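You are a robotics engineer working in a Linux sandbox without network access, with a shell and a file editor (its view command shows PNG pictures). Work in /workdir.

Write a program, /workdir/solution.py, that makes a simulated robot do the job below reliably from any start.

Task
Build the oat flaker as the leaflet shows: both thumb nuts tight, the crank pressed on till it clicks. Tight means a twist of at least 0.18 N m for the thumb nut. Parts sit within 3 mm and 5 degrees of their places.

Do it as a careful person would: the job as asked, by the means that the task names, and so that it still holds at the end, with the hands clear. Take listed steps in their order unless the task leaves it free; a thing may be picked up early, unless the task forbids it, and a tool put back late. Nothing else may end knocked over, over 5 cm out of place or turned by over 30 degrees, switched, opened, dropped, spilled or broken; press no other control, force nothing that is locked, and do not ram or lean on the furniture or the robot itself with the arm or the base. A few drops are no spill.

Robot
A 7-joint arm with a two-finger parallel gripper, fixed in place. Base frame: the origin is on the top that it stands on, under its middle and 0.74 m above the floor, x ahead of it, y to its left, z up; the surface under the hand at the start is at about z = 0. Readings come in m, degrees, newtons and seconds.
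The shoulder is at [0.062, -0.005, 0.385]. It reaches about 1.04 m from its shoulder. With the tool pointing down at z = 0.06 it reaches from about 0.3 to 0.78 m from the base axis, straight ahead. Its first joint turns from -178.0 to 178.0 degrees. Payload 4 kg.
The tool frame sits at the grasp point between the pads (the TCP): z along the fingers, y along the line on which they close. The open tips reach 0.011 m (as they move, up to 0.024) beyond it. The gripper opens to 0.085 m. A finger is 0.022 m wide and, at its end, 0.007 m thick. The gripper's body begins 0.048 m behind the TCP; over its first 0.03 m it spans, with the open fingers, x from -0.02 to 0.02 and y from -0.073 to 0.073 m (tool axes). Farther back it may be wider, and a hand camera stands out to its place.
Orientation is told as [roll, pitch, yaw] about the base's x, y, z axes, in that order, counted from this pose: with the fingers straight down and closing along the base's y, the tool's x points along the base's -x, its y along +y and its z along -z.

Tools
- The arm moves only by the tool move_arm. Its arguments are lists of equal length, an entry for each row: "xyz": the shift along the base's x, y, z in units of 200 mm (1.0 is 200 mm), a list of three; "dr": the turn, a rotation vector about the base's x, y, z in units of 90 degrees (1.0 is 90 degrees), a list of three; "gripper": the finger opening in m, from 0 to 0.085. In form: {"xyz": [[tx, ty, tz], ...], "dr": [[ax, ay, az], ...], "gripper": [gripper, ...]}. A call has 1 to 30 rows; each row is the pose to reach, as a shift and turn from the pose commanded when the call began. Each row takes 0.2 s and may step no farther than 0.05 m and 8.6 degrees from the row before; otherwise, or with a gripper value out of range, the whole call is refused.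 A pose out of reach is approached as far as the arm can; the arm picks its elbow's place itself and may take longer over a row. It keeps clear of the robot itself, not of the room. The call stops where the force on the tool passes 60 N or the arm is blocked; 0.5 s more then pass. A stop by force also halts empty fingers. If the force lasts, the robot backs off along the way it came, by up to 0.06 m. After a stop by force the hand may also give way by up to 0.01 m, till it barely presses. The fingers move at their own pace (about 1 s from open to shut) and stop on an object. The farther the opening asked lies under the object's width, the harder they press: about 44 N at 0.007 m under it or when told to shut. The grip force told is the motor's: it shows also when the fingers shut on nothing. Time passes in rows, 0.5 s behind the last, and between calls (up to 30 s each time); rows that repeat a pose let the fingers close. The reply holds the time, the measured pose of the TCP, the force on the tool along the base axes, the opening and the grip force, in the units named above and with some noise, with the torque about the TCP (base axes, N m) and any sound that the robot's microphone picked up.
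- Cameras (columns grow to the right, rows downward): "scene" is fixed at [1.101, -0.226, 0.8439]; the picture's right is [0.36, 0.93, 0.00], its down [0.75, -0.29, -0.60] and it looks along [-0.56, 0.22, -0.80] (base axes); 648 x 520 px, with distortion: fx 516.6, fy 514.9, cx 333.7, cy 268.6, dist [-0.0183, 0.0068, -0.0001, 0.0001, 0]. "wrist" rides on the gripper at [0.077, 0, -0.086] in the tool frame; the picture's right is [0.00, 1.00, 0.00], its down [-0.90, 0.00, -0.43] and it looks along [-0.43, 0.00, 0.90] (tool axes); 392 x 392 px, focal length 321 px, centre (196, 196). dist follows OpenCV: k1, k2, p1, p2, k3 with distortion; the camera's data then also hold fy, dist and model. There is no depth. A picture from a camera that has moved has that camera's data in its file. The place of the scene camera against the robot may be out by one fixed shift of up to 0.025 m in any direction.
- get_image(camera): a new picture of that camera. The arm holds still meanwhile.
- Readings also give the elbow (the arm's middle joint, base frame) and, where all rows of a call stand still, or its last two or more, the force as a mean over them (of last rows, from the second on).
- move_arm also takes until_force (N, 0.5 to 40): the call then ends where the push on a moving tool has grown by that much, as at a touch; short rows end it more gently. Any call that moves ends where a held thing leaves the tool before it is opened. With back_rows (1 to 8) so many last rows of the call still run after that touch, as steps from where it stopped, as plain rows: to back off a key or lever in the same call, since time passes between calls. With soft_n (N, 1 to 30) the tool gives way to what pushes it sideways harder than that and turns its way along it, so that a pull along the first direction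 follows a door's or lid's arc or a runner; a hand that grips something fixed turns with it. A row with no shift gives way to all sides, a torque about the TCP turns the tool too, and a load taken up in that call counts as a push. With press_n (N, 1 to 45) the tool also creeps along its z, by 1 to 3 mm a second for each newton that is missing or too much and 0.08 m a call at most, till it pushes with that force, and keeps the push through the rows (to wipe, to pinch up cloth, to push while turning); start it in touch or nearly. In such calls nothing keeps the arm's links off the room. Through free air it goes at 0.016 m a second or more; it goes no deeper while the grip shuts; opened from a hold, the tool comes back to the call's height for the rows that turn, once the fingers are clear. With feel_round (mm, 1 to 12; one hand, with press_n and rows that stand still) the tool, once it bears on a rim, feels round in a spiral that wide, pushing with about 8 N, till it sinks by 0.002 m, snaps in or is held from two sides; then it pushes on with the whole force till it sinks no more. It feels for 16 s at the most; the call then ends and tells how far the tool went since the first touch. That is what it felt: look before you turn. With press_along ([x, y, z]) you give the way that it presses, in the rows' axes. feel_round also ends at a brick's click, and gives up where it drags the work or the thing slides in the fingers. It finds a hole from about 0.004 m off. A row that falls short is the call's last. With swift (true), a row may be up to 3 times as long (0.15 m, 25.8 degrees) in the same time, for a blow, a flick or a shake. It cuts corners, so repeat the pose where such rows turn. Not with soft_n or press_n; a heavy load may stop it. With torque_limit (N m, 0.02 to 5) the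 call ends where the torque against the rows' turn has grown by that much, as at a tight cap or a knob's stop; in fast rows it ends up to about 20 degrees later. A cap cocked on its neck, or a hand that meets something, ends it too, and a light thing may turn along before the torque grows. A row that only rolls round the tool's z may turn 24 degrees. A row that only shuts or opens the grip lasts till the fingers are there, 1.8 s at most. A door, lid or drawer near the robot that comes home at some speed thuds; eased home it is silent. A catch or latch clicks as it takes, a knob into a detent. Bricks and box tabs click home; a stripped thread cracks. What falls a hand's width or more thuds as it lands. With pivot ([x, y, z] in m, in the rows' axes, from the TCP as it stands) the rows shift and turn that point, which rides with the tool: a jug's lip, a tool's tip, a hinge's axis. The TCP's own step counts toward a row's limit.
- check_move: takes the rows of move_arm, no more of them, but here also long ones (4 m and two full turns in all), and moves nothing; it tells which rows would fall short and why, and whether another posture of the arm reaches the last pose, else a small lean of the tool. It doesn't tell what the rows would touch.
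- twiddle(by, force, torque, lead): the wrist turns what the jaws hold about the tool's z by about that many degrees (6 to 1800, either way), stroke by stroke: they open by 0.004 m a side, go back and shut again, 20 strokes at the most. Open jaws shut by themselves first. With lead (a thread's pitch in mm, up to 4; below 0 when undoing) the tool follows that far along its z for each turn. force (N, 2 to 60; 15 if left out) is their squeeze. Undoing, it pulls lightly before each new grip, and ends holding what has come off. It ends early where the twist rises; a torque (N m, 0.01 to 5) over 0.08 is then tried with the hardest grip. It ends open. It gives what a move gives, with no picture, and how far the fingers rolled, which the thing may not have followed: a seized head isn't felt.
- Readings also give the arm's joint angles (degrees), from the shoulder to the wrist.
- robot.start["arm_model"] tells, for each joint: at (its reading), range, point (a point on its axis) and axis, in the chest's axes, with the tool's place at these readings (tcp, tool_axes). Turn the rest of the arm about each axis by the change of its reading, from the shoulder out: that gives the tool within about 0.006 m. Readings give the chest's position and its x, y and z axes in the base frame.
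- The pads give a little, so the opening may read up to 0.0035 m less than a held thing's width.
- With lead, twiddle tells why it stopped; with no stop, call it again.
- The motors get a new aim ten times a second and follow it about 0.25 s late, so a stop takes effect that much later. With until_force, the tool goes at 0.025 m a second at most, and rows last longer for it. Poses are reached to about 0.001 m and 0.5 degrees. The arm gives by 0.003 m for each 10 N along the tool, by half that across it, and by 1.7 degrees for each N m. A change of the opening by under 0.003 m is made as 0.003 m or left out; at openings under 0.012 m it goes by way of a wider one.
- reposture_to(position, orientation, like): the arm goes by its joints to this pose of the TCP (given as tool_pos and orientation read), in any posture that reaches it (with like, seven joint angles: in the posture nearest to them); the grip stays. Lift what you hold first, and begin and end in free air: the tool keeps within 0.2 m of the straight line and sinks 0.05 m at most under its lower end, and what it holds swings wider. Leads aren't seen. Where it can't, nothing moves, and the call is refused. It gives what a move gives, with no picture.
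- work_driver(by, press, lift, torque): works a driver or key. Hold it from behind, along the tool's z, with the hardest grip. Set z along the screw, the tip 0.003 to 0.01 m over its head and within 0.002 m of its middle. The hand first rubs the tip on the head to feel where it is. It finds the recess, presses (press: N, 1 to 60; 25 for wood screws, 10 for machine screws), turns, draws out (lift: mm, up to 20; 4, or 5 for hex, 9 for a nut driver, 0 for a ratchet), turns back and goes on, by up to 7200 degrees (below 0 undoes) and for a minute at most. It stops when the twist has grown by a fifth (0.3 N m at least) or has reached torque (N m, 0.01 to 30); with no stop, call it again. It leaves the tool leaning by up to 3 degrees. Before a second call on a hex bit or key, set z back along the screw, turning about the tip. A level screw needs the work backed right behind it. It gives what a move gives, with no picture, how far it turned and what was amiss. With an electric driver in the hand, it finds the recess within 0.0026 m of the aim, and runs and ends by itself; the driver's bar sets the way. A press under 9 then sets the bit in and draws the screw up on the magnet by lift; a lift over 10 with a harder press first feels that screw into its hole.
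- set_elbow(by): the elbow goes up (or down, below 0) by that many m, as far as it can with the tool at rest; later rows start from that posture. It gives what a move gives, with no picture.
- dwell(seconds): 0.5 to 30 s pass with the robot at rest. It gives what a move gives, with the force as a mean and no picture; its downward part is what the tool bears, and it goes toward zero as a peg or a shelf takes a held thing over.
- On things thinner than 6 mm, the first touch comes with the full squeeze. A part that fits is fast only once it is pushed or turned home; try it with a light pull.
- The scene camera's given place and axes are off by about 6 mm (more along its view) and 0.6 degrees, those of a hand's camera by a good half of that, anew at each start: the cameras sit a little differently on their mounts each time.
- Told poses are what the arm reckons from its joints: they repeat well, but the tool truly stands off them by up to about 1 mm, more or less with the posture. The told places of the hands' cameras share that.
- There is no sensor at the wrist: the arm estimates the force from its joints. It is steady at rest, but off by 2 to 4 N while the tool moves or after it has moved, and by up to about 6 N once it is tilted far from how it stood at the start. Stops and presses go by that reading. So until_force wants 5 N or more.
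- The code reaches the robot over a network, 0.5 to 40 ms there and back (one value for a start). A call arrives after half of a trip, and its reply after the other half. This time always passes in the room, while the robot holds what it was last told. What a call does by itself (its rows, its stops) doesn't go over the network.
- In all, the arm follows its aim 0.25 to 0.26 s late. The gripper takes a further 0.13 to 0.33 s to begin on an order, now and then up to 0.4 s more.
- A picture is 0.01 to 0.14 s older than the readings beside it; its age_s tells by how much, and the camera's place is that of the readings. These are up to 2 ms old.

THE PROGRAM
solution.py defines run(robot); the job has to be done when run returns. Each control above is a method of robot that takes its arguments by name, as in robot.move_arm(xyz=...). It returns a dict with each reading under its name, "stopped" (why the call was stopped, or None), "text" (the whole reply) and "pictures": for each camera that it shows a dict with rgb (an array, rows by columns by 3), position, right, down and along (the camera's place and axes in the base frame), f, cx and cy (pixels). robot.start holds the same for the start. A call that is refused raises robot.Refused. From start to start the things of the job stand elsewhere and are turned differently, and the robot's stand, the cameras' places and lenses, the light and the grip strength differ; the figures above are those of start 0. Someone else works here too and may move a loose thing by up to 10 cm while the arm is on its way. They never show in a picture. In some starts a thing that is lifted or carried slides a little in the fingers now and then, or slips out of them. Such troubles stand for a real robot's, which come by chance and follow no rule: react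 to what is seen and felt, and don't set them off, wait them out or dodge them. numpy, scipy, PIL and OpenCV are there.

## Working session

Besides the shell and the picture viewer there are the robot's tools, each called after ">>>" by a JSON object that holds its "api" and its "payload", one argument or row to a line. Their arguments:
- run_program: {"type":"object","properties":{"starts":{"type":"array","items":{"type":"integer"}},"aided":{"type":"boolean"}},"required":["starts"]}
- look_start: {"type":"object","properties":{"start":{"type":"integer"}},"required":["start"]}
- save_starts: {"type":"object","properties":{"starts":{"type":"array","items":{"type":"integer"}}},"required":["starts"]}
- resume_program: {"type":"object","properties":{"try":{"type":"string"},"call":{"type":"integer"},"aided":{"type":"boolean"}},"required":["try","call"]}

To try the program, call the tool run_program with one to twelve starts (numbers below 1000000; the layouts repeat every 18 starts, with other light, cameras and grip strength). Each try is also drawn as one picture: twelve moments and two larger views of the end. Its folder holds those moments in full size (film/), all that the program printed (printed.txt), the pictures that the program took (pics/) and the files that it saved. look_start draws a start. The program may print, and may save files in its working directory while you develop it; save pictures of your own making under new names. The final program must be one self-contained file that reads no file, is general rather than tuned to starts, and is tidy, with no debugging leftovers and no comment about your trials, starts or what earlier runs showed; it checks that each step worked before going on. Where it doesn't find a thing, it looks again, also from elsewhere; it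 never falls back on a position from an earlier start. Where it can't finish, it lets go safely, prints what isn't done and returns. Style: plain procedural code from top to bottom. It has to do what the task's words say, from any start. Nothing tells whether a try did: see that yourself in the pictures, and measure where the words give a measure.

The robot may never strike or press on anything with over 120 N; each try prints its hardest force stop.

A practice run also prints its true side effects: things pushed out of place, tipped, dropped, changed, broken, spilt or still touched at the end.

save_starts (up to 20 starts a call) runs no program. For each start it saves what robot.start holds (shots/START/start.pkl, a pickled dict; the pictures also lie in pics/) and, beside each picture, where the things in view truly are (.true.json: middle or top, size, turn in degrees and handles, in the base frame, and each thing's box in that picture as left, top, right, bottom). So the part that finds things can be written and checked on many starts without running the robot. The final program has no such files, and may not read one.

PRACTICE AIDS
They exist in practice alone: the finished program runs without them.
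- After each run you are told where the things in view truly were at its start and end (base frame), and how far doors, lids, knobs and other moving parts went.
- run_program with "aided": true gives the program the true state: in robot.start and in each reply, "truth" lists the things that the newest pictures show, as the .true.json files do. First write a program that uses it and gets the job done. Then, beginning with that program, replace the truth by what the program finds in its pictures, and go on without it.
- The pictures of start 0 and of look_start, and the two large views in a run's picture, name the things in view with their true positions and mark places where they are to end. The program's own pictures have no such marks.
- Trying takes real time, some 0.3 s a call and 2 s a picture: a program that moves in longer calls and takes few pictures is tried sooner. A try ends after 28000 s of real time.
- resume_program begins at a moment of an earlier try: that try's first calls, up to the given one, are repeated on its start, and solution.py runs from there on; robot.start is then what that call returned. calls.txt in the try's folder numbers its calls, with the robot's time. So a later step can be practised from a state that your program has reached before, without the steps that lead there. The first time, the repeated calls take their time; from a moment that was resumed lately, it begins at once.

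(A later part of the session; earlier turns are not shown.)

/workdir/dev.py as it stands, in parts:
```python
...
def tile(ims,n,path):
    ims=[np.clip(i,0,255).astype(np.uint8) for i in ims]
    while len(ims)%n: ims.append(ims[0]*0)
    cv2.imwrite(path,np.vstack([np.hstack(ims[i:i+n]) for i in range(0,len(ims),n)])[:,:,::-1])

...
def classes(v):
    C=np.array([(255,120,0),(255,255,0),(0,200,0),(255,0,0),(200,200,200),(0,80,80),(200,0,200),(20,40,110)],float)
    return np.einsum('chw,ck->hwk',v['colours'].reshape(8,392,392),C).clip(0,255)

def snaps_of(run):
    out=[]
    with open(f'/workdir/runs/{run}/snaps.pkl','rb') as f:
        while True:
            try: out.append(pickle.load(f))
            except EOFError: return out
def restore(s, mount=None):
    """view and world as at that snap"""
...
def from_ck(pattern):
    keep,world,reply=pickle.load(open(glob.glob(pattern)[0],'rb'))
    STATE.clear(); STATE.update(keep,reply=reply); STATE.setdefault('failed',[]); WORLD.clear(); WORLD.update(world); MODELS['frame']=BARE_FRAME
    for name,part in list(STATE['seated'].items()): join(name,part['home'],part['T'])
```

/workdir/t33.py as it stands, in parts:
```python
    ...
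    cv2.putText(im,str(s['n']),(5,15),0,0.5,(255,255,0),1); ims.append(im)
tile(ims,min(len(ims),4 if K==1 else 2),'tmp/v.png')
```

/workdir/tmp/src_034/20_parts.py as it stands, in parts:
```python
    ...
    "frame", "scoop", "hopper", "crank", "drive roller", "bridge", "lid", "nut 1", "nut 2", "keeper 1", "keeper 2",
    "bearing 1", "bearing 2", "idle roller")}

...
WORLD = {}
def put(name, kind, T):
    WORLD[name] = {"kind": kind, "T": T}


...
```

```bash
cd /workdir && for r in runs/034_*; do echo "== $r"; sed -n '/INSTALL crank/,$p' $r/log.txt | grep "plan\|take \|press_on\|snap\|bring_to\|check_seat\|left the tool\|push_home" | cut -c1-150; done; cat src/60_search.py
```

```text
== runs/034_start100
1402s #585   plan crank cost 13.9 x1 w20 G[9.8 19.3 -0.0] dir[-5.0 -8.7 0.0] tilts 30,30 open 34 6s
1425s #595   take crank True w 0.02 F 26.8
1436s #605    move_arm stopped: None F [-1.7, 0.6, -2.5] w 0.02 {'heard': 'snap'}
1438s #605   bring_to_seat True
1440s #607   press_on True
1450s #613   check_seat crank True turn[0.0 0.0 0.0] shift[1.6 0.0 0.0] seen turn[-1.4 -0.2 -0.3] shift[1.6 -0.4 -0.4] ERR[-0.7 0.5 1.0] tilt 90/90
== runs/034_start103
1382s #554   plan crank cost 11.8 x1 w20 G[7.5 20.9 -0.0] dir[-2.6 -9.7 0.0] tilts 15,21 open 34 6s
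1405s #564   take crank True w 0.0202 F 28.8
1414s #567   bring_to_seat False
1442s #583   plan crank cost 13.3 x1 w20 G[9.8 19.3 -0.0] dir[-5.0 -8.7 0.0] tilts 30,30 open 34 6s
1461s #593   take crank True w 0.0202 F 28.7
1484s #604   bring_to_seat True
1484s #605    move_arm stopped: stopped in row 6: the force on the tool changed by as much as  F [-1.8, -0.6, -0.3] w 0.0202 {'heard': 'snap'}
1486s #606   press_on True
1496s #612   check_seat crank True turn[0.0 0.0 0.0] shift[0.9 0.0 0.0] seen turn[-1.3 0.4 -0.5] shift[0.9 -0.0 -0.4] ERR[-0.5 1.0 1.1] tilt 90/90
== runs/034_start105
1226s #529   plan crank cost 14.8 x2 w20 G[1.4 20.9 -0.0] dir[1.2 -9.9 0.0] tilts 7,7 open 34 11s
1250s #538   take crank True w 0.02 F 30.2
1273s #552   plan crank cost 10.5 x1 w20 G[7.5 20.9 -0.0] dir[-2.6 -9.7 0.0] tilts 15,21 open 34 4s
1288s #561   take crank True w 0.02 F 29.8
1314s #572    move_arm stopped: None F [5.4, -3.7, -2.1] w 0.02 {'heard': 'snap'}
1316s #572   bring_to_seat True
1318s #574   press_on True
1325s #580   check_seat crank True turn[0.0 0.0 0.0] shift[1.3 0.0 0.0] seen turn[4.9 -0.1 -0.2] shift[1.3 0.2 0.0] ERR[0.1 -2.4 0.7] tilt 90/90
== runs/034_start91
1203s #496   plan crank cost 14.7 x2 w20 G[1.7 18.4 -0.0] dir[1.2 -9.9 0.0] tilts 7,7 open 34 12s
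1228s #506   take crank True w 0.0199 F 40.1
1241s #516   plan crank cost 10.5 x1 w20 G[7.5 20.9 -0.0] dir[-2.6 -9.7 0.0] tilts 15,21 open 34 5s
1257s #525   take crank True w 0.0199 F 40.1
1267s #534   bring_to_seat True
1267s #535    move_arm stopped: stopped in row 6: the force on the tool changed by as much as  F [3.2, 2.1, -1.8] w 0.0199 {'heard': 'snap'}
1270s #536   press_on True
1276s #542   check_seat crank True turn[0.0 0.0 0.0] shift[1.1 0.0 0.0] seen turn[-3.7 -0.2 0.3] shift[1.1 0.3 -0.7] ERR[-0.6 0.3 0.5] tilt 90/90
== runs/034_start94
1375s #579   plan crank cost 15.9 x2 w20 G[-0.8 17.9 -0.0] dir[2.6 -9.7 0.0] tilts 15,15 open 34 13s
1407s #589   take crank True w 0.0201 F 41.8
1423s #600   plan crank cost 11.4 x1 w20 G[7.5 20.9 -0.0] dir[-2.6 -9.7 0.0] tilts 15,21 open 34 6s
1442s #609   take crank True w 0.0201 F 42.6
1459s #619   bring_to_seat True
1459s #620    move_arm stopped: stopped in row 5: the force on the tool changed by as much as  F [-2.0, 0.9, -1.0] w 0.0201 {'heard': 'snap'}
1462s #621   press_on True
1469s #627   check_seat crank True turn[0.0 0.0 0.0] shift[1.4 0.0 0.0] seen turn[2.2 -0.1 0.5] shift[1.4 -0.9 0.1] ERR[0.4 0.8 0.8] tilt 90/90
== runs/034_start95
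== runs/034_start96
1750s #729   plan crank cost 17.9 x2 w20 G[-0.8 17.9 -0.0] dir[2.6 -9.7 0.0] tilts 15,15 open 34 9s
1775s #739   take crank True w 0.0199 F 40.1
1780s #741    reposture_to stopped: the held thing left the tool; the commanded pose is now the me F [0.7, 2.1, 1.1] w 0.0 {'heard': 'thud'}
1831s #770   plan crank cost 17.7 x2 w20 G[4.0 21.1 -0.0] dir[0.0 -10.0 0.0] tilts 0,0 open 34 12s
1858s #780   take crank True w 0.0195 F 39.8
1882s #794   plan crank cost 13.4 x1 w20 G[7.5 20.9 -0.0] dir[-2.6 -9.7 0.0] tilts 15,16 open 34 4s
1898s #803   take crank True w 0.0199 F 39.9
1911s #814    move_arm stopped: None F [1.6, -3.0, -1.8] w 0.0199 {'heard': 'snap'}
1913s #814   bring_to_seat True
1916s #816   press_on True
1922s #822   check_seat crank True turn[0.0 0.0 0.0] shift[2.0 0.0 0.0] seen turn[0.7 0.0 -0.4] shift[2.1 -0.3 0.5] ERR[0.3 -0.6 -1.3] tilt 91/91
== runs/034_start98
1221s #492   plan crank cost 19.3 x2 w20 G[1.4 20.9 -0.0] dir[1.2 -9.9 0.0] tilts 7,7 open 34 18s
1252s #502   take crank True w 0.02 F 31.9
1265s #513   plan crank cost 15.1 x1 w20 G[7.5 20.9 -0.0] dir[-2.6 -9.7 0.0] tilts 15,47 open 34 11s
1287s #522   take crank True w 0.02 F 32.3
1317s #533    move_arm stopped: None F [-1.0, 3.7, -2.0] w 0.02 {'heard': 'snap'}
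1319s #533   bring_to_seat True
1321s #535   press_on True
1331s #542   check_seat crank True turn[0.0 0.0 0.0] shift[1.8 0.0 0.0] seen turn[-0.7 0.4 -0.8] shift[1.8 -0.1 -0.1] ERR[0.7 -1.3 0.5] tilt 90/90


# ---------------------------------------------------------------- finding things

# The directions of a part that may point down when it lies at rest; the usual one comes first.
UNDERSIDES = {"frame": [-Z], "scoop": [-Z, X, -X, Z], "bearing": [-Z, X, Z, Y], "keeper": [-Z, X, Y],
              "idle roller": [-Z], "drive roller": [-Z], "bridge": [-Z], "nut": [-Z, X, Z],
              "hopper": [-Z, unit([1, 0, -0.45]), Z], "lid": [-Z, unit([0.7, 0, 0.7])], "crank": [-Y, Y]}
MAIN_COLOUR = {"frame": "wood", "hopper": "green", "scoop": "green", "crank": "red", "drive roller": "brass",
               "bridge": "wood", "lid": "wood", "nut": "brass", "keeper": "black", "bearing": "white",
               "idle roller": "steel"}
PLAIN = 0.63  # a find of this quality leaves little doubt
RANDOM = np.random.default_rng(0)


def evidence(view, colour, skip, on_frame=False):
    """The colour maps from -1 (against) to 1 (for), and 0 where something else is known to be.

    A part that lies on the frame hides it, so then only the frame's pieces of a like colour are left out."""
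    free = np.full(view["size"][::-1], 2, np.uint8)
    alike = ("white", "steel") if colour in ("white", "steel") else (colour,)
    known = [(shape_of(name), WORLD[name]["T"]) for name in ("leaflet", *KINDS) if name in WORLD and name not in skip]
    for shape, T in known + [(hand_shape(view["opening"])["model"], view["tool"]), *view["holding"]]:
        for s in sorted(shape["solids"], key=lambda s: s["corners"][:, 2].max()) * (id(shape) not in skip):
            corners = apply(inverse(eye_of(view)) @ T, s["corners"])
            if corners[:, 2].max() > 0.02:
                corners[:, 2] = corners[:, 2].clip(0.02)
                backdrop = shape is MODELS["leaflet"] or (
                    on_frame and shape is MODELS["frame"] and COLOURS[s["colour"]] not in alike)
                paint(free, project(view, corners), int(backdrop))
    maps = view["colours"].reshape(len(COLOURS), *free.shape)
    stands_out = 0.62 * view["stands out"] * (free == 2)
    free = cv2.erode(np.pad(free[2:-2, 2:-2].clip(0, 1), 2), np.ones((3, 3)))
    maps = (2 * np.maximum(maps, np.maximum(maps[COLOURS.index(colour)], stands_out)) - 1) * free
    return cv2.GaussianBlur(maps.reshape(view["colours"].shape), (0, 0), 1)


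def silhouette_scores(shape, turns, middles, views, maps):
    """For many poses: how far the evidence is for a model within its silhouette and against it just outside."""
    points, areas, colours = shape["patches"]
    grow = 1 + 0.008 / np.ptp(shape["corners"], axis=0)
    points = np.float32(np.vstack([points - shape["middle"], (points - shape["middle"]) * grow]))
    areas, colours = np.float32(np.vstack([areas, areas * grow.prod() / grow])), np.tile(colours, 2)
    signs, shares = [np.repeat(pair, len(points) // 2) for pair in ((1.7, -0.7), (0.3, 0.7))]
    scores, totals = np.zeros((2, len(turns)))
    for view, image in zip(views, maps):
        back = inverse(eye_of(view))
        R = np.float32((back[:3, :3] @ turns).transpose(0, 2, 1))
        at = points @ R + np.float32(apply(back, middles))[:, None]
        size = np.maximum(0, -np.einsum("nij,nij->ni", areas @ R, at)) / at[..., 2].clip(0.05)
        uv = np.clip(project(view, at), 0, view["size"] - 1) + colours[:, None] * (0, view["size"][1])
        said = sample(image, uv)
        scores += (size * said) @ signs
        totals += (size * (0.15 + 0.85 * np.abs(said))) @ shares
    return scores / (totals + 1e-9)


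def floor_gaps(shape, turns, middles, count=150):
    """For many poses: how far a part is above the board, or above the table where the board isn't."""
    points = np.vstack([p[::1 + len(p) // count] for p in (shape["point"], shape["corners"])]) - shape["middle"]
    points = apply(inverse(WORLD["board"]["T"]), points @ turns.transpose(0, 2, 1) + middles[:, None])
    inside = 0.02 - np.linalg.norm(np.maximum(np.abs(points[..., :2]) - (0.41, 0.1), 0), axis=-1)
    return (points[..., 2] - BOARD_TOP * ramp(inside, 0, 2 * MM)).min(1)


def settled(shape, T):
    """The pose that a part would sink into from this one, by tilting alone."""
    R, middle, step = T[:3, :3], apply(T, shape["middle"]), 5
    axes = np.array([ORIGIN] + [heading(a) for a in range(0, 360, 15)])
    for _ in range(40):
        turns = Rotation.from_rotvec(axes * step, degrees=True).as_matrix() @ R
        gaps = floor_gaps(shape, turns, np.tile(middle, (len(axes), 1)), 600)
        R, step = turns[gaps.argmax()], step if gaps.max() > gaps[0] + 0.002 * MM else step / 2
        if step < 0.1:
            break
    return pose(middle - gaps.max() * Z - R @ shape["middle"], R)


def search(kind, underside, centre, spread, views, maps, lean, lift, count=200):
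    """The pose near a centre whose silhouette suits best, with that side down and leaning about so much.

    The part is kept `lift` above the floor, or at any height if that is None."""
    shape = MODELS[kind]
    level = Rotation.from_matrix(aligning(underside, -Z))
    turns = Rotation.from_rotvec(np.linspace(0, 360, count)[:, None] * Z, degrees=True) * level
    middles, wobble = np.tile(centre, (count, 1)), np.array([lean, lean, 14.0])
    for step in range(12 if lean else 8):
        changed = ((np.arange(count) >= 10) | (step == 0))[:, None]
        turns = Rotation.from_rotvec(RANDOM.normal(size=(count, 3)) * wobble * changed, degrees=True) * turns
        middles = middles + RANDOM.normal(size=(count, 3)) * spread * changed
        if lift is not None:
            middles[:, 2] += lift - floor_gaps(shape, turns.as_matrix(), middles)
        scores = silhouette_scores(shape, turns.as_matrix(), middles, views, maps)
        best = np.argsort(-scores)[np.arange(count) % 20]
        turns, middles, spread, wobble = turns[best], middles[best], (0.77 if lean else 0.68) * spread, 0.8 * wobble
    R = turns[0].as_matrix()
    return pose(middles[0] - R @ shape["middle"], R), scores[best[0]]


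def views_of(point, views):
    """The last few of the views that have the point in them."""
    return [view for view in views if in_picture(view, pixels(view, point), 0)][-5:]


def twins(kind, T):
    """A pose, and those that give nearly the same silhouette."""
    middle = pose(MODELS[kind]["middle"])
    changes = {"frame": [turn(Z, a) for a in (90, 180, 270)], "drive roller": [turn(Z, 180)], "scoop": [turn(Z, 180)],
               "bearing": [middle @ turn(Y, 180) @ inverse(middle)], "nut": [middle @ turn(Y, 180) @ inverse(middle)]}
    return [T] + [T @ change for change in changes.get(kind, ())]


def judge(name, kind, T, views, maps, prior, bonus):
    """Fits a guess and rates it by its edges and its silhouette.

    Likely ways of lying count more; a pose inside a fixed thing or in mid-air counts less."""
    shape = MODELS[kind]
    T, edges = fit(kind, T, views, (name,), prior)
    turns, middles = T[None, :3, :3], apply(T, shape["middle"])[None]
    quality = max(edges - 0.2, (edges + silhouette_scores(shape, turns, middles, views, maps)[0]) / 2)
    movable = [other for other in WORLD if other == name or other not in ("leaflet", "stand", "frame")]
    plugs_in = (10 if kind == "lid" else 5) * MM
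    quality -= 0.4 * ramp(-clearance(apply(T, shape["skin"]), movable, MM) - plugs_in, 0, 5 * MM)
    afloat = clearance(apply(T, shape["skin"]), (name, "leaflet", "stand", "room"), 0.015)
    quality -= 0.4 * ramp(afloat, 9 * MM, 15 * MM)
    if "frame" in WORLD and kind != "frame":
        core = np.vstack([(s["corners"] + s["corners"].mean(0)) / 2 for s in shape["solids"]])
        buried = distance(MODELS["frame"], apply(inverse(WORLD["frame"]["T"]) @ T, core)) < -MM
        quality -= 0.4 * ramp(buried.mean(), 0.45, 0.7)
    usual = angle(T[:3, :3] @ UNDERSIDES[kind][0], -Z) < 45 or (kind == "keeper" and T[2, 2] < -0.7)
    sunk = ramp(floor_gaps(shape, turns, middles)[0], -2 * MM, -6 * MM)
    astray = ramp(off_board(middles[0]), 0.05, 0.1)
    return {"T": T, "quality": quality, "score": quality + bonus + 0.04 * usual - 0.1 * sunk - 0.15 * astray}


NOTHING = {"T": None, "quality": 0, "score": 0}


def over_frame(point):
    at = apply(inverse(WORLD["frame"]["T"]), point)
    return np.abs(at[:2]).max() < 0.12 and at[2] > 0.015


def recognise(name, centre, views, spread=0.01, anywhere=False):
    """Tries each way that a part may lie near a point, on the floor or else at any height, and gives the best."""
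    kind, views = KINDS[name], views_of(centre, views)
    if len(views) < 2:
        return NOTHING
    on_frame = anywhere and kind != "frame" and over_frame(centre)
    maps = [evidence(view, MAIN_COLOUR[kind], (name,), on_frame) for view in views]
    lifts = (8 * MM, 0) if kind == "bridge" else (0,)
    ways = [(side, 0, lift) for side in UNDERSIDES[kind] for lift in lifts]
    if anywhere or kind == "frame" or abs(off_board(centre)) < MODELS[kind]["radius"] + 2 * spread:
        ways += [(side, 2 if kind == "frame" else 14, None if anywhere else 0) for side in UNDERSIDES[kind]]
    if on_frame:
        ways += [(side, lean, None) for side in UNDERSIDES[kind] for lean in (5, 25)]
    results = [search(kind, side, centre, spread, views, maps, lean, lift) for side, lean, lift in ways]
    enough = max(0.15, max(score for _, score in results) - 0.2)
    judged = []
    expected = [WORLD["frame"]["T"] @ home for home in free_homes(kind)] if on_frame else []
    for T in expected + [WORLD[name]["T"]] if name in WORLD else expected:
        if np.linalg.norm(apply(T, MODELS[kind]["middle"]) - centre) < (0.03 if on_frame else 0.015):
            upright = np.abs(T[2, :3]).max() > 0.999 or "roller" in kind
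            results.append((T, 1))
            ways.append((Z, 0 if upright and not on_frame else 1, 0))
    for (found, score), (side, lean, _) in zip(results, ways):
        for T in twins(kind, found) if score > enough else ():
            if lean or kind == "frame" or np.abs(side).max() < 1:
                judged.append(judge(name, kind, T, views, maps, trust(8, 6), 0.1 * (kind == "frame")))
            else:
                judged.append(judge(name, kind, T, views, maps, trust((0.2, 0.2, 10), (10, 10, 0.3)), 0.1))
            if lean and kind != "frame":
                T = settled(MODELS[kind], judged[-1]["T"])
                if gap(T, judged[-1]["T"])[1] < 50:
                    judged.append(judge(name, kind, T, views, maps, trust((0.4, 0.4, 10), (10, 10, 0.4)), 0.08))
    return max(judged + [NOTHING], key=lambda result: result["score"])


def edges_explained(shape, poses, views, skip):
    """For each pose: which share of the pictures' edges, where any pose shows the model, lies on its outline."""
    shares = np.zeros(len(poses))
    for view in views:
        tone, region = 16 * np.sqrt(view["rgb"] + 10), np.zeros(view["size"][::-1], np.uint8)
        for T in poses:
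            paint(region, pixels(view, apply(T, shape["corners"])), 1)
        slope = np.linalg.norm(np.dstack([cv2.Sobel(tone, -1, 1, 0), cv2.Sobel(tone, -1, 0, 1)]), axis=2) / 4
        edges = ramp(slope, 5, 20) * cv2.dilate(region, np.ones((3, 3)))
        for k, T in enumerate(poses):
            index, drawn = outline(shape, T, view, skip)[0], np.ones(4 * view["size"][::-1], np.uint8)
            ends = shape["point"][index, None] + shape["tangent"][index, None] * [[-1.1 * MM], [1.1 * MM]]
            cv2.polylines(drawn, list(np.round(4 * pixels(view, apply(T, ends))).astype(np.int32)), False, 0)
            near = ramp(cv2.distanceTransform(drawn, cv2.DIST_L2, 3)[::4, ::4] / 4, 2.5, 1)
            shares[k] += (edges * near).sum() / (edges.sum() + 1) / len(views)
    return shares


def which_way_round(name, T, views):
    """Some parts look much the same when turned over: the better of the two ways, and by how much it is."""
    kind, shape = KINDS[name], MODELS[KINDS[name]]
    on_edge = kind == "nut" and abs(T[2, 2]) < 0.9
    changes = list(itertools.product((0, 9, -9), (0, 2, -2, 4, -4), (0, 2.5, -2.5))) if on_edge else [(0, 0, 0)]
    pivot, guesses = pose(shape["middle"]), []
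    for twin in (T, T @ pivot @ turn(Y, 180) @ inverse(pivot)):
        resting = settled(shape, twin)
        flat = abs(resting[2, 2]) < 0.02 or np.abs(resting[2, :3]).max() > 0.999
        guesses.append((twin, trust(4, 4), 0))
        for yaw, along, aside in changes:
            change = pose((along * Z + aside * np.cross(Z, resting[2, :3])) * MM, spin(resting[2, :3], yaw))
            guesses.append((resting @ pivot @ change @ inverse(pivot),
                            trust((0.3, 0.3, 10), (10, 10, 0.3)), 0.12 * flat))
    poses, met = zip(*[fit(kind, guess, views, (name,), prior, (3, 2, 2, 1.5, 1.5, 1, 1))
                       for guess, prior, _ in guesses])
    merits = edges_explained(shape, poses, views, (name,)) + met + [bonus for _, _, bonus in guesses]
    return poses[merits.argmax()], np.ptp(merits.reshape(2, -1).max(1))


def likely_places(name, views, count, on_frame=False):
    """Where the views agree that a part's colour is: on and round the board, or at any height about the frame."""
    kind, cell = KINDS[name], 0.004
    shape, colour = MODELS[kind], MAIN_COLOUR[kind]
    base, (length, breadth), heights = "board", (0.54, 0.27), [BOARD_TOP + min(shape["radius"] / 2, 0.05) - 0.006]
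    if on_frame:
        base, (length, breadth) = "frame", (0.116, 0.116)
        heights = np.arange(0.02, MODELS["frame"]["corners"][:, 2].max() + 0.035, 0.012)
    grid = np.stack(np.meshgrid(np.arange(-length, length, cell), np.arange(-breadth, breadth, cell), heights), -1)
    points = apply(WORLD[base]["T"], grid.reshape(len(grid), -1, 3))
    votes, voters = np.zeros(points.shape[:2]), np.full(points.shape[:2], 0.5)
    for view in views:
        image = np.vsplit(evidence(view, colour, (name,), on_frame), len(COLOURS))[COLOURS.index(colour)]
        vote = sample(image, pixels(view, points))
        votes, voters = votes + vote.clip(0), voters + np.abs(vote)
    size = {"frame": 0.035, "hopper": 0.015, "scoop": 0.018, "bridge": 0.015, "lid": 0.015}.get(kind, 0.007) / cell
    share, points = (votes / voters).reshape(grid.shape[:3]), points.reshape(-1, 3)
    peaks = (cv2.GaussianBlur(share, (0, 0), size) - 0.8 * cv2.GaussianBlur(share, (0, 0), 2.5 * size)).ravel()
    for other in {"leaflet", "stand"} & set(WORLD):
        peaks[distance(shape_of(other), apply(inverse(WORLD[other]["T"]), points)) < 0] = 0
    places = []
    while len(places) < count and peaks.max() > 0.06:
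        places.append(points[peaks.argmax()])
        peaks[np.linalg.norm(points - places[-1], axis=1) < max(0.03, 0.8 * shape["radius"])] = 0
    return places


def find(name, views, least=0.45, frame_too=False):
    """Searches the views for a part; notes it if it is seen at least so well."""
    places = [(place, False) for place in likely_places(name, views, 12)]
    if frame_too:
        places[1:1] = [(place, True) for place in likely_places(name, views, 3, True)]
    best = NOTHING
    for count, (place, anywhere) in enumerate(places):
        best = max(best, recognise(name, place, views, anywhere=anywhere), key=lambda result: result["score"])
        if best["quality"] > (0.78 if count < 5 else PLAIN):
            break
    if best["quality"] > least:
        put(name, KINDS[name], best["T"])
    return best["quality"]


def find_missing(views, wanted=None):
    """Searches for the parts whose place isn't known. Plain finds go first, so that no part is taken for another."""
    for least in (PLAIN, 0.45):
        for name in sorted(KINDS, key=lambda name: name != wanted):
            if name not in WORLD and name not in STATE["seated"] and name != (STATE["held"] or {}).get("name"):
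                find(name, views, least, frame_too=name == wanted != "frame")


LEVEL = trust((0.01, 0.01, 5), (50, 50, 0.01))


def find_board(views):
    guesses = [WORLD["board"]["T"] @ pose(X * along) for along in (-0.03, 0, 0.03)]
    fits = [fit("board", T, views, ("board",), LEVEL, (18, 14, 10, 8, 6, 4, 3, 2, 1.5)) for T in guesses]
    put("board", "board", max(fits, key=lambda found: found[1])[0])
    for view in views:
        sort_colours(view)


def find_leaflet(views):
    """The leaflet stands along one side of the board: the side where green drawings show."""
    sheet = np.mgrid[-0.2:0.2:60j, 0.19:0.3:20j, 0:0:1j].reshape(3, -1).T
    sheet[:, 2] = 2 * (sheet[:, 1] - 0.19)
    sides = [WORLD["board"]["T"] @ turn(Z, a) for a in (0, 180)]
    green = np.zeros(2)
    for (k, side), view in itertools.product(enumerate(sides), views):
        uv = pixels(view, apply(side, sheet))
        shown = in_picture(view, uv) & ~covered(view, apply(side, sheet))
        green[k] += shown @ sample(view["colours"], (uv + (0, COLOURS.index("green") * view["size"][1]))[None])[0]
    shape, maps = MODELS["leaflet"], [evidence(view, "white", ("leaflet",)) for view in views]

    def scores(poses):
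        turns = poses[:, :3, :3]
        return silhouette_scores(shape, turns, turns @ shape["middle"] + poses[:, :3, 3], views, maps)

    guesses = np.array([sides[green.argmax()] @ pose((along, out, 0), spin(Z, yaw)) for yaw in range(-6, 7, 3)
                        for along in np.arange(-0.15, 0.151, 0.01) for out in np.arange(0.15, 0.231, 0.01)])
    poses, met = zip(*[fit("leaflet", T @ pose(along * X), views, ("leaflet",), LEVEL, (12, 8, 5, 3, 2, 1.5))
                       for T in guesses[np.argsort(-scores(guesses))[:5]]
                       for along in (-0.024, -0.012, 0, 0.012, 0.024)])
    put("leaflet", "leaflet", poses[np.argmax(scores(np.array(poses)) + met)])
```

```bash
cd /workdir && cat t33.py; cat > t54.py <<'EOF'
exec(open('dev.py').read())
run='034_start95'
from_ck(glob.glob(f'runs/{run}/ck_*bearing2.pkl')[0])
S=[s for s in snaps_of(run) if 100<s['n']<=109]
print([s['n'] for s in S])
T=WORLD['bearing 2']['T']
views=[restore(s) for s in S]
put('bearing 2','bearing',T)
tile([v['rgb'] for v in views]+[classes(v) for v in views]+[np.dstack([v['stands out']*255]*3) for v in views],len(views),'tmp/v.png')
EOF
python t54.py; cat src/40_camera.py
```

```text
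exec(open('dev.py').read())
import sys
run=sys.argv[1]; ns=eval(sys.argv[2]); K=int(sys.argv[3]) if len(sys.argv)>3 else 1
S=[s for s in snaps_of(run) if s['n'] in ns]
print([s['n'] for s in S])
ims=[]
for s in S:
    v=restore(s); im=draw(v,K=K) if '-o' in sys.argv else cv2.resize(np.clip(v['rgb'],0,255).astype(np.uint8),None,fx=K,fy=K,interpolation=cv2.INTER_CUBIC)
    cv2.putText(im,str(s['n']),(5,15),0,0.5,(255,255,0),1); ims.append(im)
tile(ims,min(len(ims),4 if K==1 else 2),'tmp/v.png')
[103, 105, 107, 109]


# ---------------------------------------------------------------- pictures

GROUND = np.mgrid[-0.5:0.5:101j, -0.18:0.18:37j].transpose(1, 2, 0)  # points on and round the board, 1 cm apart


def camera_pose(picture):
    axes = np.c_[picture["right"], picture["down"], picture["along"]]
    return pose(picture["position"], Rotation.from_matrix(axes).as_matrix())


def view_of(picture):
    rgb = cv2.GaussianBlur(picture["rgb"].astype(np.float32), (0, 0), 0.6)
    return {"told": camera_pose(picture), "rgb": rgb, "f": picture["f"],
            "centre": np.array([picture["cx"], picture["cy"]]) - 0.5, "size": np.array(rgb.shape[1::-1])}


def ramp(value, zero, one):
    return np.clip((value - zero) / (one - zero), 0, 1)


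def board_places(view):
    """Where on the board's plane each pixel's ray ends, in the board's own frame."""
    eye = inverse(WORLD["board"]["T"]) @ eye_of(view)
    uv = np.stack(np.meshgrid(*map(np.arange, view["size"])), -1)
    rays = np.dstack([(uv - view["centre"]) / view["f"], np.ones(uv.shape[:2])]) @ eye[:3, :3].T
    return eye[:2, 3] + rays[..., :2] * (eye[2, 3] - BOARD_TOP) / np.maximum(-rays[..., 2:], 0.05)


def local_tones(found, good, usual):
    """Medians of the good samples round the points of GROUND; the usual colour counts as a dozen more."""
    cells = np.pad(np.where(good[..., None], found, np.nan), ((5, 5), (5, 5), (0, 0)), constant_values=np.nan)
    windows = np.lib.stride_tricks.sliding_window_view(cells, (11, 11), (0, 1)).reshape(*found.shape, -1)
    windows = np.sort(np.concatenate([windows, np.tile(usual[:, None], (*good.shape, 1, 12))], axis=3), axis=3)
    return np.take_along_axis(windows, np.isfinite(windows).sum(3, keepdims=True) // 2, 3)[..., 0].astype(np.float32)


def ground_tones(view, tones):
    """The board's and the table's own colours round the points of GROUND: they tell the light that falls there."""
    beyond = (np.abs(GROUND) - (0.43, 0.12)).max(-1)
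    points = apply(WORLD["board"]["T"], np.dstack([GROUND, BOARD_TOP * (beyond < 0)]))
    uv = pixels(view, points)
    found, clipped = sample(tones, uv), sample(view["rgb"], uv) > 250
    shown = in_picture(view, uv) & ~covered(view, points.reshape(-1, 3)).reshape(beyond.shape)
    board, table = shown & (beyond < -0.015), shown & (np.abs(beyond - 0.04) < 0.025)
    known = STATE.setdefault("board tones", [])
    usual = np.median(known or (found[board] if board.any() else tones.reshape(-1, 3)), axis=0)
    unclipped = np.where(clipped, usual + (found - usual).max(-1, keepdims=True), found)
    board &= np.abs(np.diff(unclipped - usual)).max(-1) < 0.13
    if (board & ~clipped.any(-1)).sum() >= 15:
        known.append(np.median(found[board & ~clipped.any(-1)], axis=0))
    if board.sum() >= 15:
        usual = np.median(unclipped[board], axis=0)
    table &= found[..., 0] - found[..., 2] > usual[0] - usual[2] + 0.2
    brown = np.median(found[table], axis=0) if table.sum() >= 15 else usual + (0, -0.26, -0.54)
    return local_tones(unclipped, board & (unclipped[..., 1] > usual[1] - 0.7), usual), local_tones(found, table, brown)


def sort_colours(view):
    """How well each pixel suits each colour, judged against the board's blue (one map below the other),
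    and how far it stands out from the board or table behind it."""
    tones, places = np.log(view["rgb"] + 10), board_places(view)
    cells = np.clip((places - GROUND[0, 0]) / 0.01, 0, np.array(GROUND.shape[:2]) - 1)[..., ::-1]
    to_board, to_table = [(tones - sample(ground, cells)).transpose(2, 0, 1) for ground in ground_tones(view, tones)]
    clipped = ramp(view["rgb"], 246, 253).transpose(2, 0, 1)
    red, light, blue = to_board + clipped * np.maximum(-to_board, 0)
    red += 0.08 * clipped[0] * (1 - clipped[2])
    orange, yellow, warm = red - light, light - blue, red - blue
    green = ramp(yellow - orange, 0.07, 0.2) * ramp(orange, 0.16, 0.08)
    woody = ramp(orange - 0.1 * yellow, 0.28, 0.34)
    grey = ramp(warm, 0.44, 0.34) * (1 - green)
    glare = ramp(view["rgb"][..., 0], 232, 246) * ramp(warm, 0.27, 0.35)
    ripple = cv2.morphologyEx(np.float32(light), cv2.MORPH_GRADIENT, np.ones((3, 3)))
    fluted = ramp(cv2.medianBlur(cv2.erode(cv2.blur(ripple, (3, 3)), np.ones((5, 5))), 5), 0.035, 0.07)
    beyond = (np.abs(places) - (0.43, 0.12)).max(-1)
    on_table = (beyond > 0.004) & (np.abs(places) < (0.53, 0.185)).all(-1)
    table = (ramp(np.abs(to_table[0] - to_table[1]), 0.11, 0.06) * ramp(np.abs(to_table[1] - to_table[2]), 0.17, 0.1)
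             * ramp(to_table[1], -1.1, -0.7) * ramp(to_table[1], 0.4, 0.25) * (beyond > -0.004))
    maps = {"wood": woody * ramp(orange, 0.85, 0.7),
            "brass": (1 - woody) * ramp(orange, 0.1, 0.2)
            * np.maximum(glare, ramp(warm, 0.33, 0.43) * ramp(light + warm, 0.42, 0.68)),
            "green": green,
            "red": ramp(orange, 0.68, 0.9),
            "white": grey * ramp(warm, 0.1, 0.19) * ramp(light, -0.6, -0.25),
            "steel": grey * ramp(warm + 0.1 * np.clip(light, 0, 0.3) + 0.06 * fluted, 0.035, 0.095)
            * ramp(light, -0.9, -0.5),
            "black": (1 - green) * np.maximum(
                ramp(warm, 0.52, 0.38) * ramp(light - 2 * np.clip(warm, -0.05, 0.1), -0.55, -0.85),
                on_table * ramp(to_table[0] - to_table[2], -0.12, -0.24) * ramp(to_table[0], -0.3, -0.5)),
            "board": ramp(warm, 0.16, 0.06) * (1 - green) * ramp(light, -1.2, -0.8)}
    view["colours"] = np.vstack([maps[name] * (1 - 0.55 * table) for name in COLOURS]).astype(np.float32)
    view["stands out"] = np.float32((1 - maps["board"] * (beyond < 0.012)) * (1 - table)
                                    * (on_table | (beyond < -0.007)))


def snap():
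    """A wrist picture, with where the tool stood for it."""
    view = view_of(STATE["robot"].get_image(camera="wrist")["pictures"]["wrist"])
    view.update(tool=view["told"] @ inverse(STATE["told mount"]), opening=width(), holding=())
    if STATE["held"]:
        view["holding"] = ((MODELS[STATE["held"]["kind"]], view["tool"] @ STATE["held"]["grip"]),)
    sort_colours(view)
    return view


def eye_of(view):
    return view["tool"] @ STATE["mount"] if "tool" in view else view["told"]


def project(view, points):
    """Pixels of points that are given in the camera's frame."""
    return points[..., :2] / np.maximum(points[..., 2:], 1e-3) * view["f"] + view["centre"]


def pixels(view, points):
    return project(view, apply(inverse(eye_of(view)), points))


def sample(image, uv, method=cv2.INTER_LINEAR):
    uv = np.clip(uv, -1e4, 1e4).astype(np.float32)
    return cv2.remap(image, uv[..., 0], uv[..., 1], method)


def paint(image, uv, value):
    """Fills the convex outline of some pixels."""
    cv2.fillConvexPoly(image, cv2.convexHull(np.round(uv).astype(np.int32)), value)


def in_picture(view, uv, border=3):
    return ((uv > border) & (uv < view["size"] - 1 - border)).all(-1)


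def board_in_scene(view):
    """The board's rough pose: the rectangle that is bluest against its surroundings, seen from above."""
    cell = 0.005
    xs = np.arange(-1.1, 1.1, cell)
    grid = np.stack(list(np.meshgrid(xs, xs)) + [np.full((len(xs), len(xs)), BOARD_TOP)], -1)
    uv = pixels(view, grid)
    rgb = sample(view["rgb"], uv) + 8
    seen = in_picture(view, uv).astype(np.float32)
    blue = np.clip(np.log(rgb[..., 2] / rgb[..., 0]), -0.5, 0.25) * seen
    best = (-np.inf, None)
    for yaw in range(0, 180, 2):
        warp = cv2.getRotationMatrix2D((len(xs) / 2, len(xs) / 2), yaw, 1)
        sums = [[cv2.boxFilter(cv2.warpAffine(a, warp, a.shape), -1, size, normalize=False,
                               borderType=cv2.BORDER_CONSTANT)
                 for size in ((173, 49), (187, 63))] for a in (blue, seen)]
        (inner, outer), (inner_seen, outer_seen) = sums
        contrast = inner / (inner_seen + 800) - (outer - inner) / (outer_seen - inner_seen + 300)
        score = contrast * np.sqrt(inner_seen + 1)
        row, column = np.unravel_index(score.argmax(), score.shape)
        if score[row, column] > best[0]:
            at = cv2.invertAffineTransform(warp) @ (column, row, 1) * cell + xs[0]
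            best = (score[row, column], pose((*at, 0), spin(Z, yaw)))
    return best[1]


def hidden(points, eye, skip=()):
    """Which of the points the known things hide from an eye."""
    result = np.zeros(len(points), bool)
    for name, thing in WORLD.items():
        if name not in skip and thing["kind"] not in ("table", "rest", "cradle", "room", "unknown"):
            back = inverse(thing["T"])
            swell = -0.7 * MM if thing["kind"] == "board" else 0.4 * MM
            result |= blocked(MODELS[thing["kind"]], apply(back, points), apply(back, eye), swell)
    return result


def viewpoints(target, reach, slant, apart, skip):
    """Tool poses from which the camera sees a target at a distance and slant, the handiest first.

    Directions within 35 degrees of those in `apart` count as less good."""
    leans = [np.eye(3)] + [spin(heading(a), tilt) for tilt in (15, 28, 42) for a in range(0, 360, 45)]
    turns = np.array([lean @ spin(Z, yaw) @ TOOL_DOWN for lean in leans for yaw in range(0, 360, 20)])
    ray = STATE["mount"][:3, :3] @ unit([0, -0.1, 1])
    tools = np.tile(np.eye(4), (len(turns), 1, 1))
    tools[:, :3, :3] = turns
    tools[:, :3, 3] = target - turns @ (STATE["mount"][:3, 3] + reach * ray)
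    rays = turns @ ray
    q, ok = postures(tools)
    cost = (np.abs(np.degrees(np.arccos(-rays[:, 2])) - slant) / 15) ** 2 + 0.7 * np.abs(q - joints()).max(1)
    for other in apart:
        cost += 4 * np.maximum(0, 1 - np.degrees(np.arccos(np.clip(rays @ unit(other), -1, 1))) / 35)
    spots = target + 0.02 * np.array([ORIGIN, X, -X, Y, -Y])
    found = []
    for i in np.flatnonzero(ok)[np.argsort(cost[ok])]:
        if len(found) >= 3 and cost[i] > sorted(c for c, _ in found)[2]:
            break
        if clearance(carried(tools[i], width()), limit=0.02) > 0.015 and links_clear(q[i]):
            found.append((cost[i] + 8 * hidden(spots, apply(tools[i], STATE["mount"][:3, 3]), skip).mean(), i))
    return [tools[i] for _, i in sorted(found)[:3]]


def look(target, reach, slant, earlier=(), skip=()):
    """A picture of a target, from another side than the earlier views. None if no place serves."""
    apart, stops = [target - eye_of(view)[:3, 3] for view in earlier], STATE["stops"]
    for scale in (1, 1.25, 1.6):
        for T in viewpoints(target, reach * scale, slant, apart, skip):
            if travel(T):
                return snap()
            if STATE["stops"] > stops:
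                return None
    return None
```

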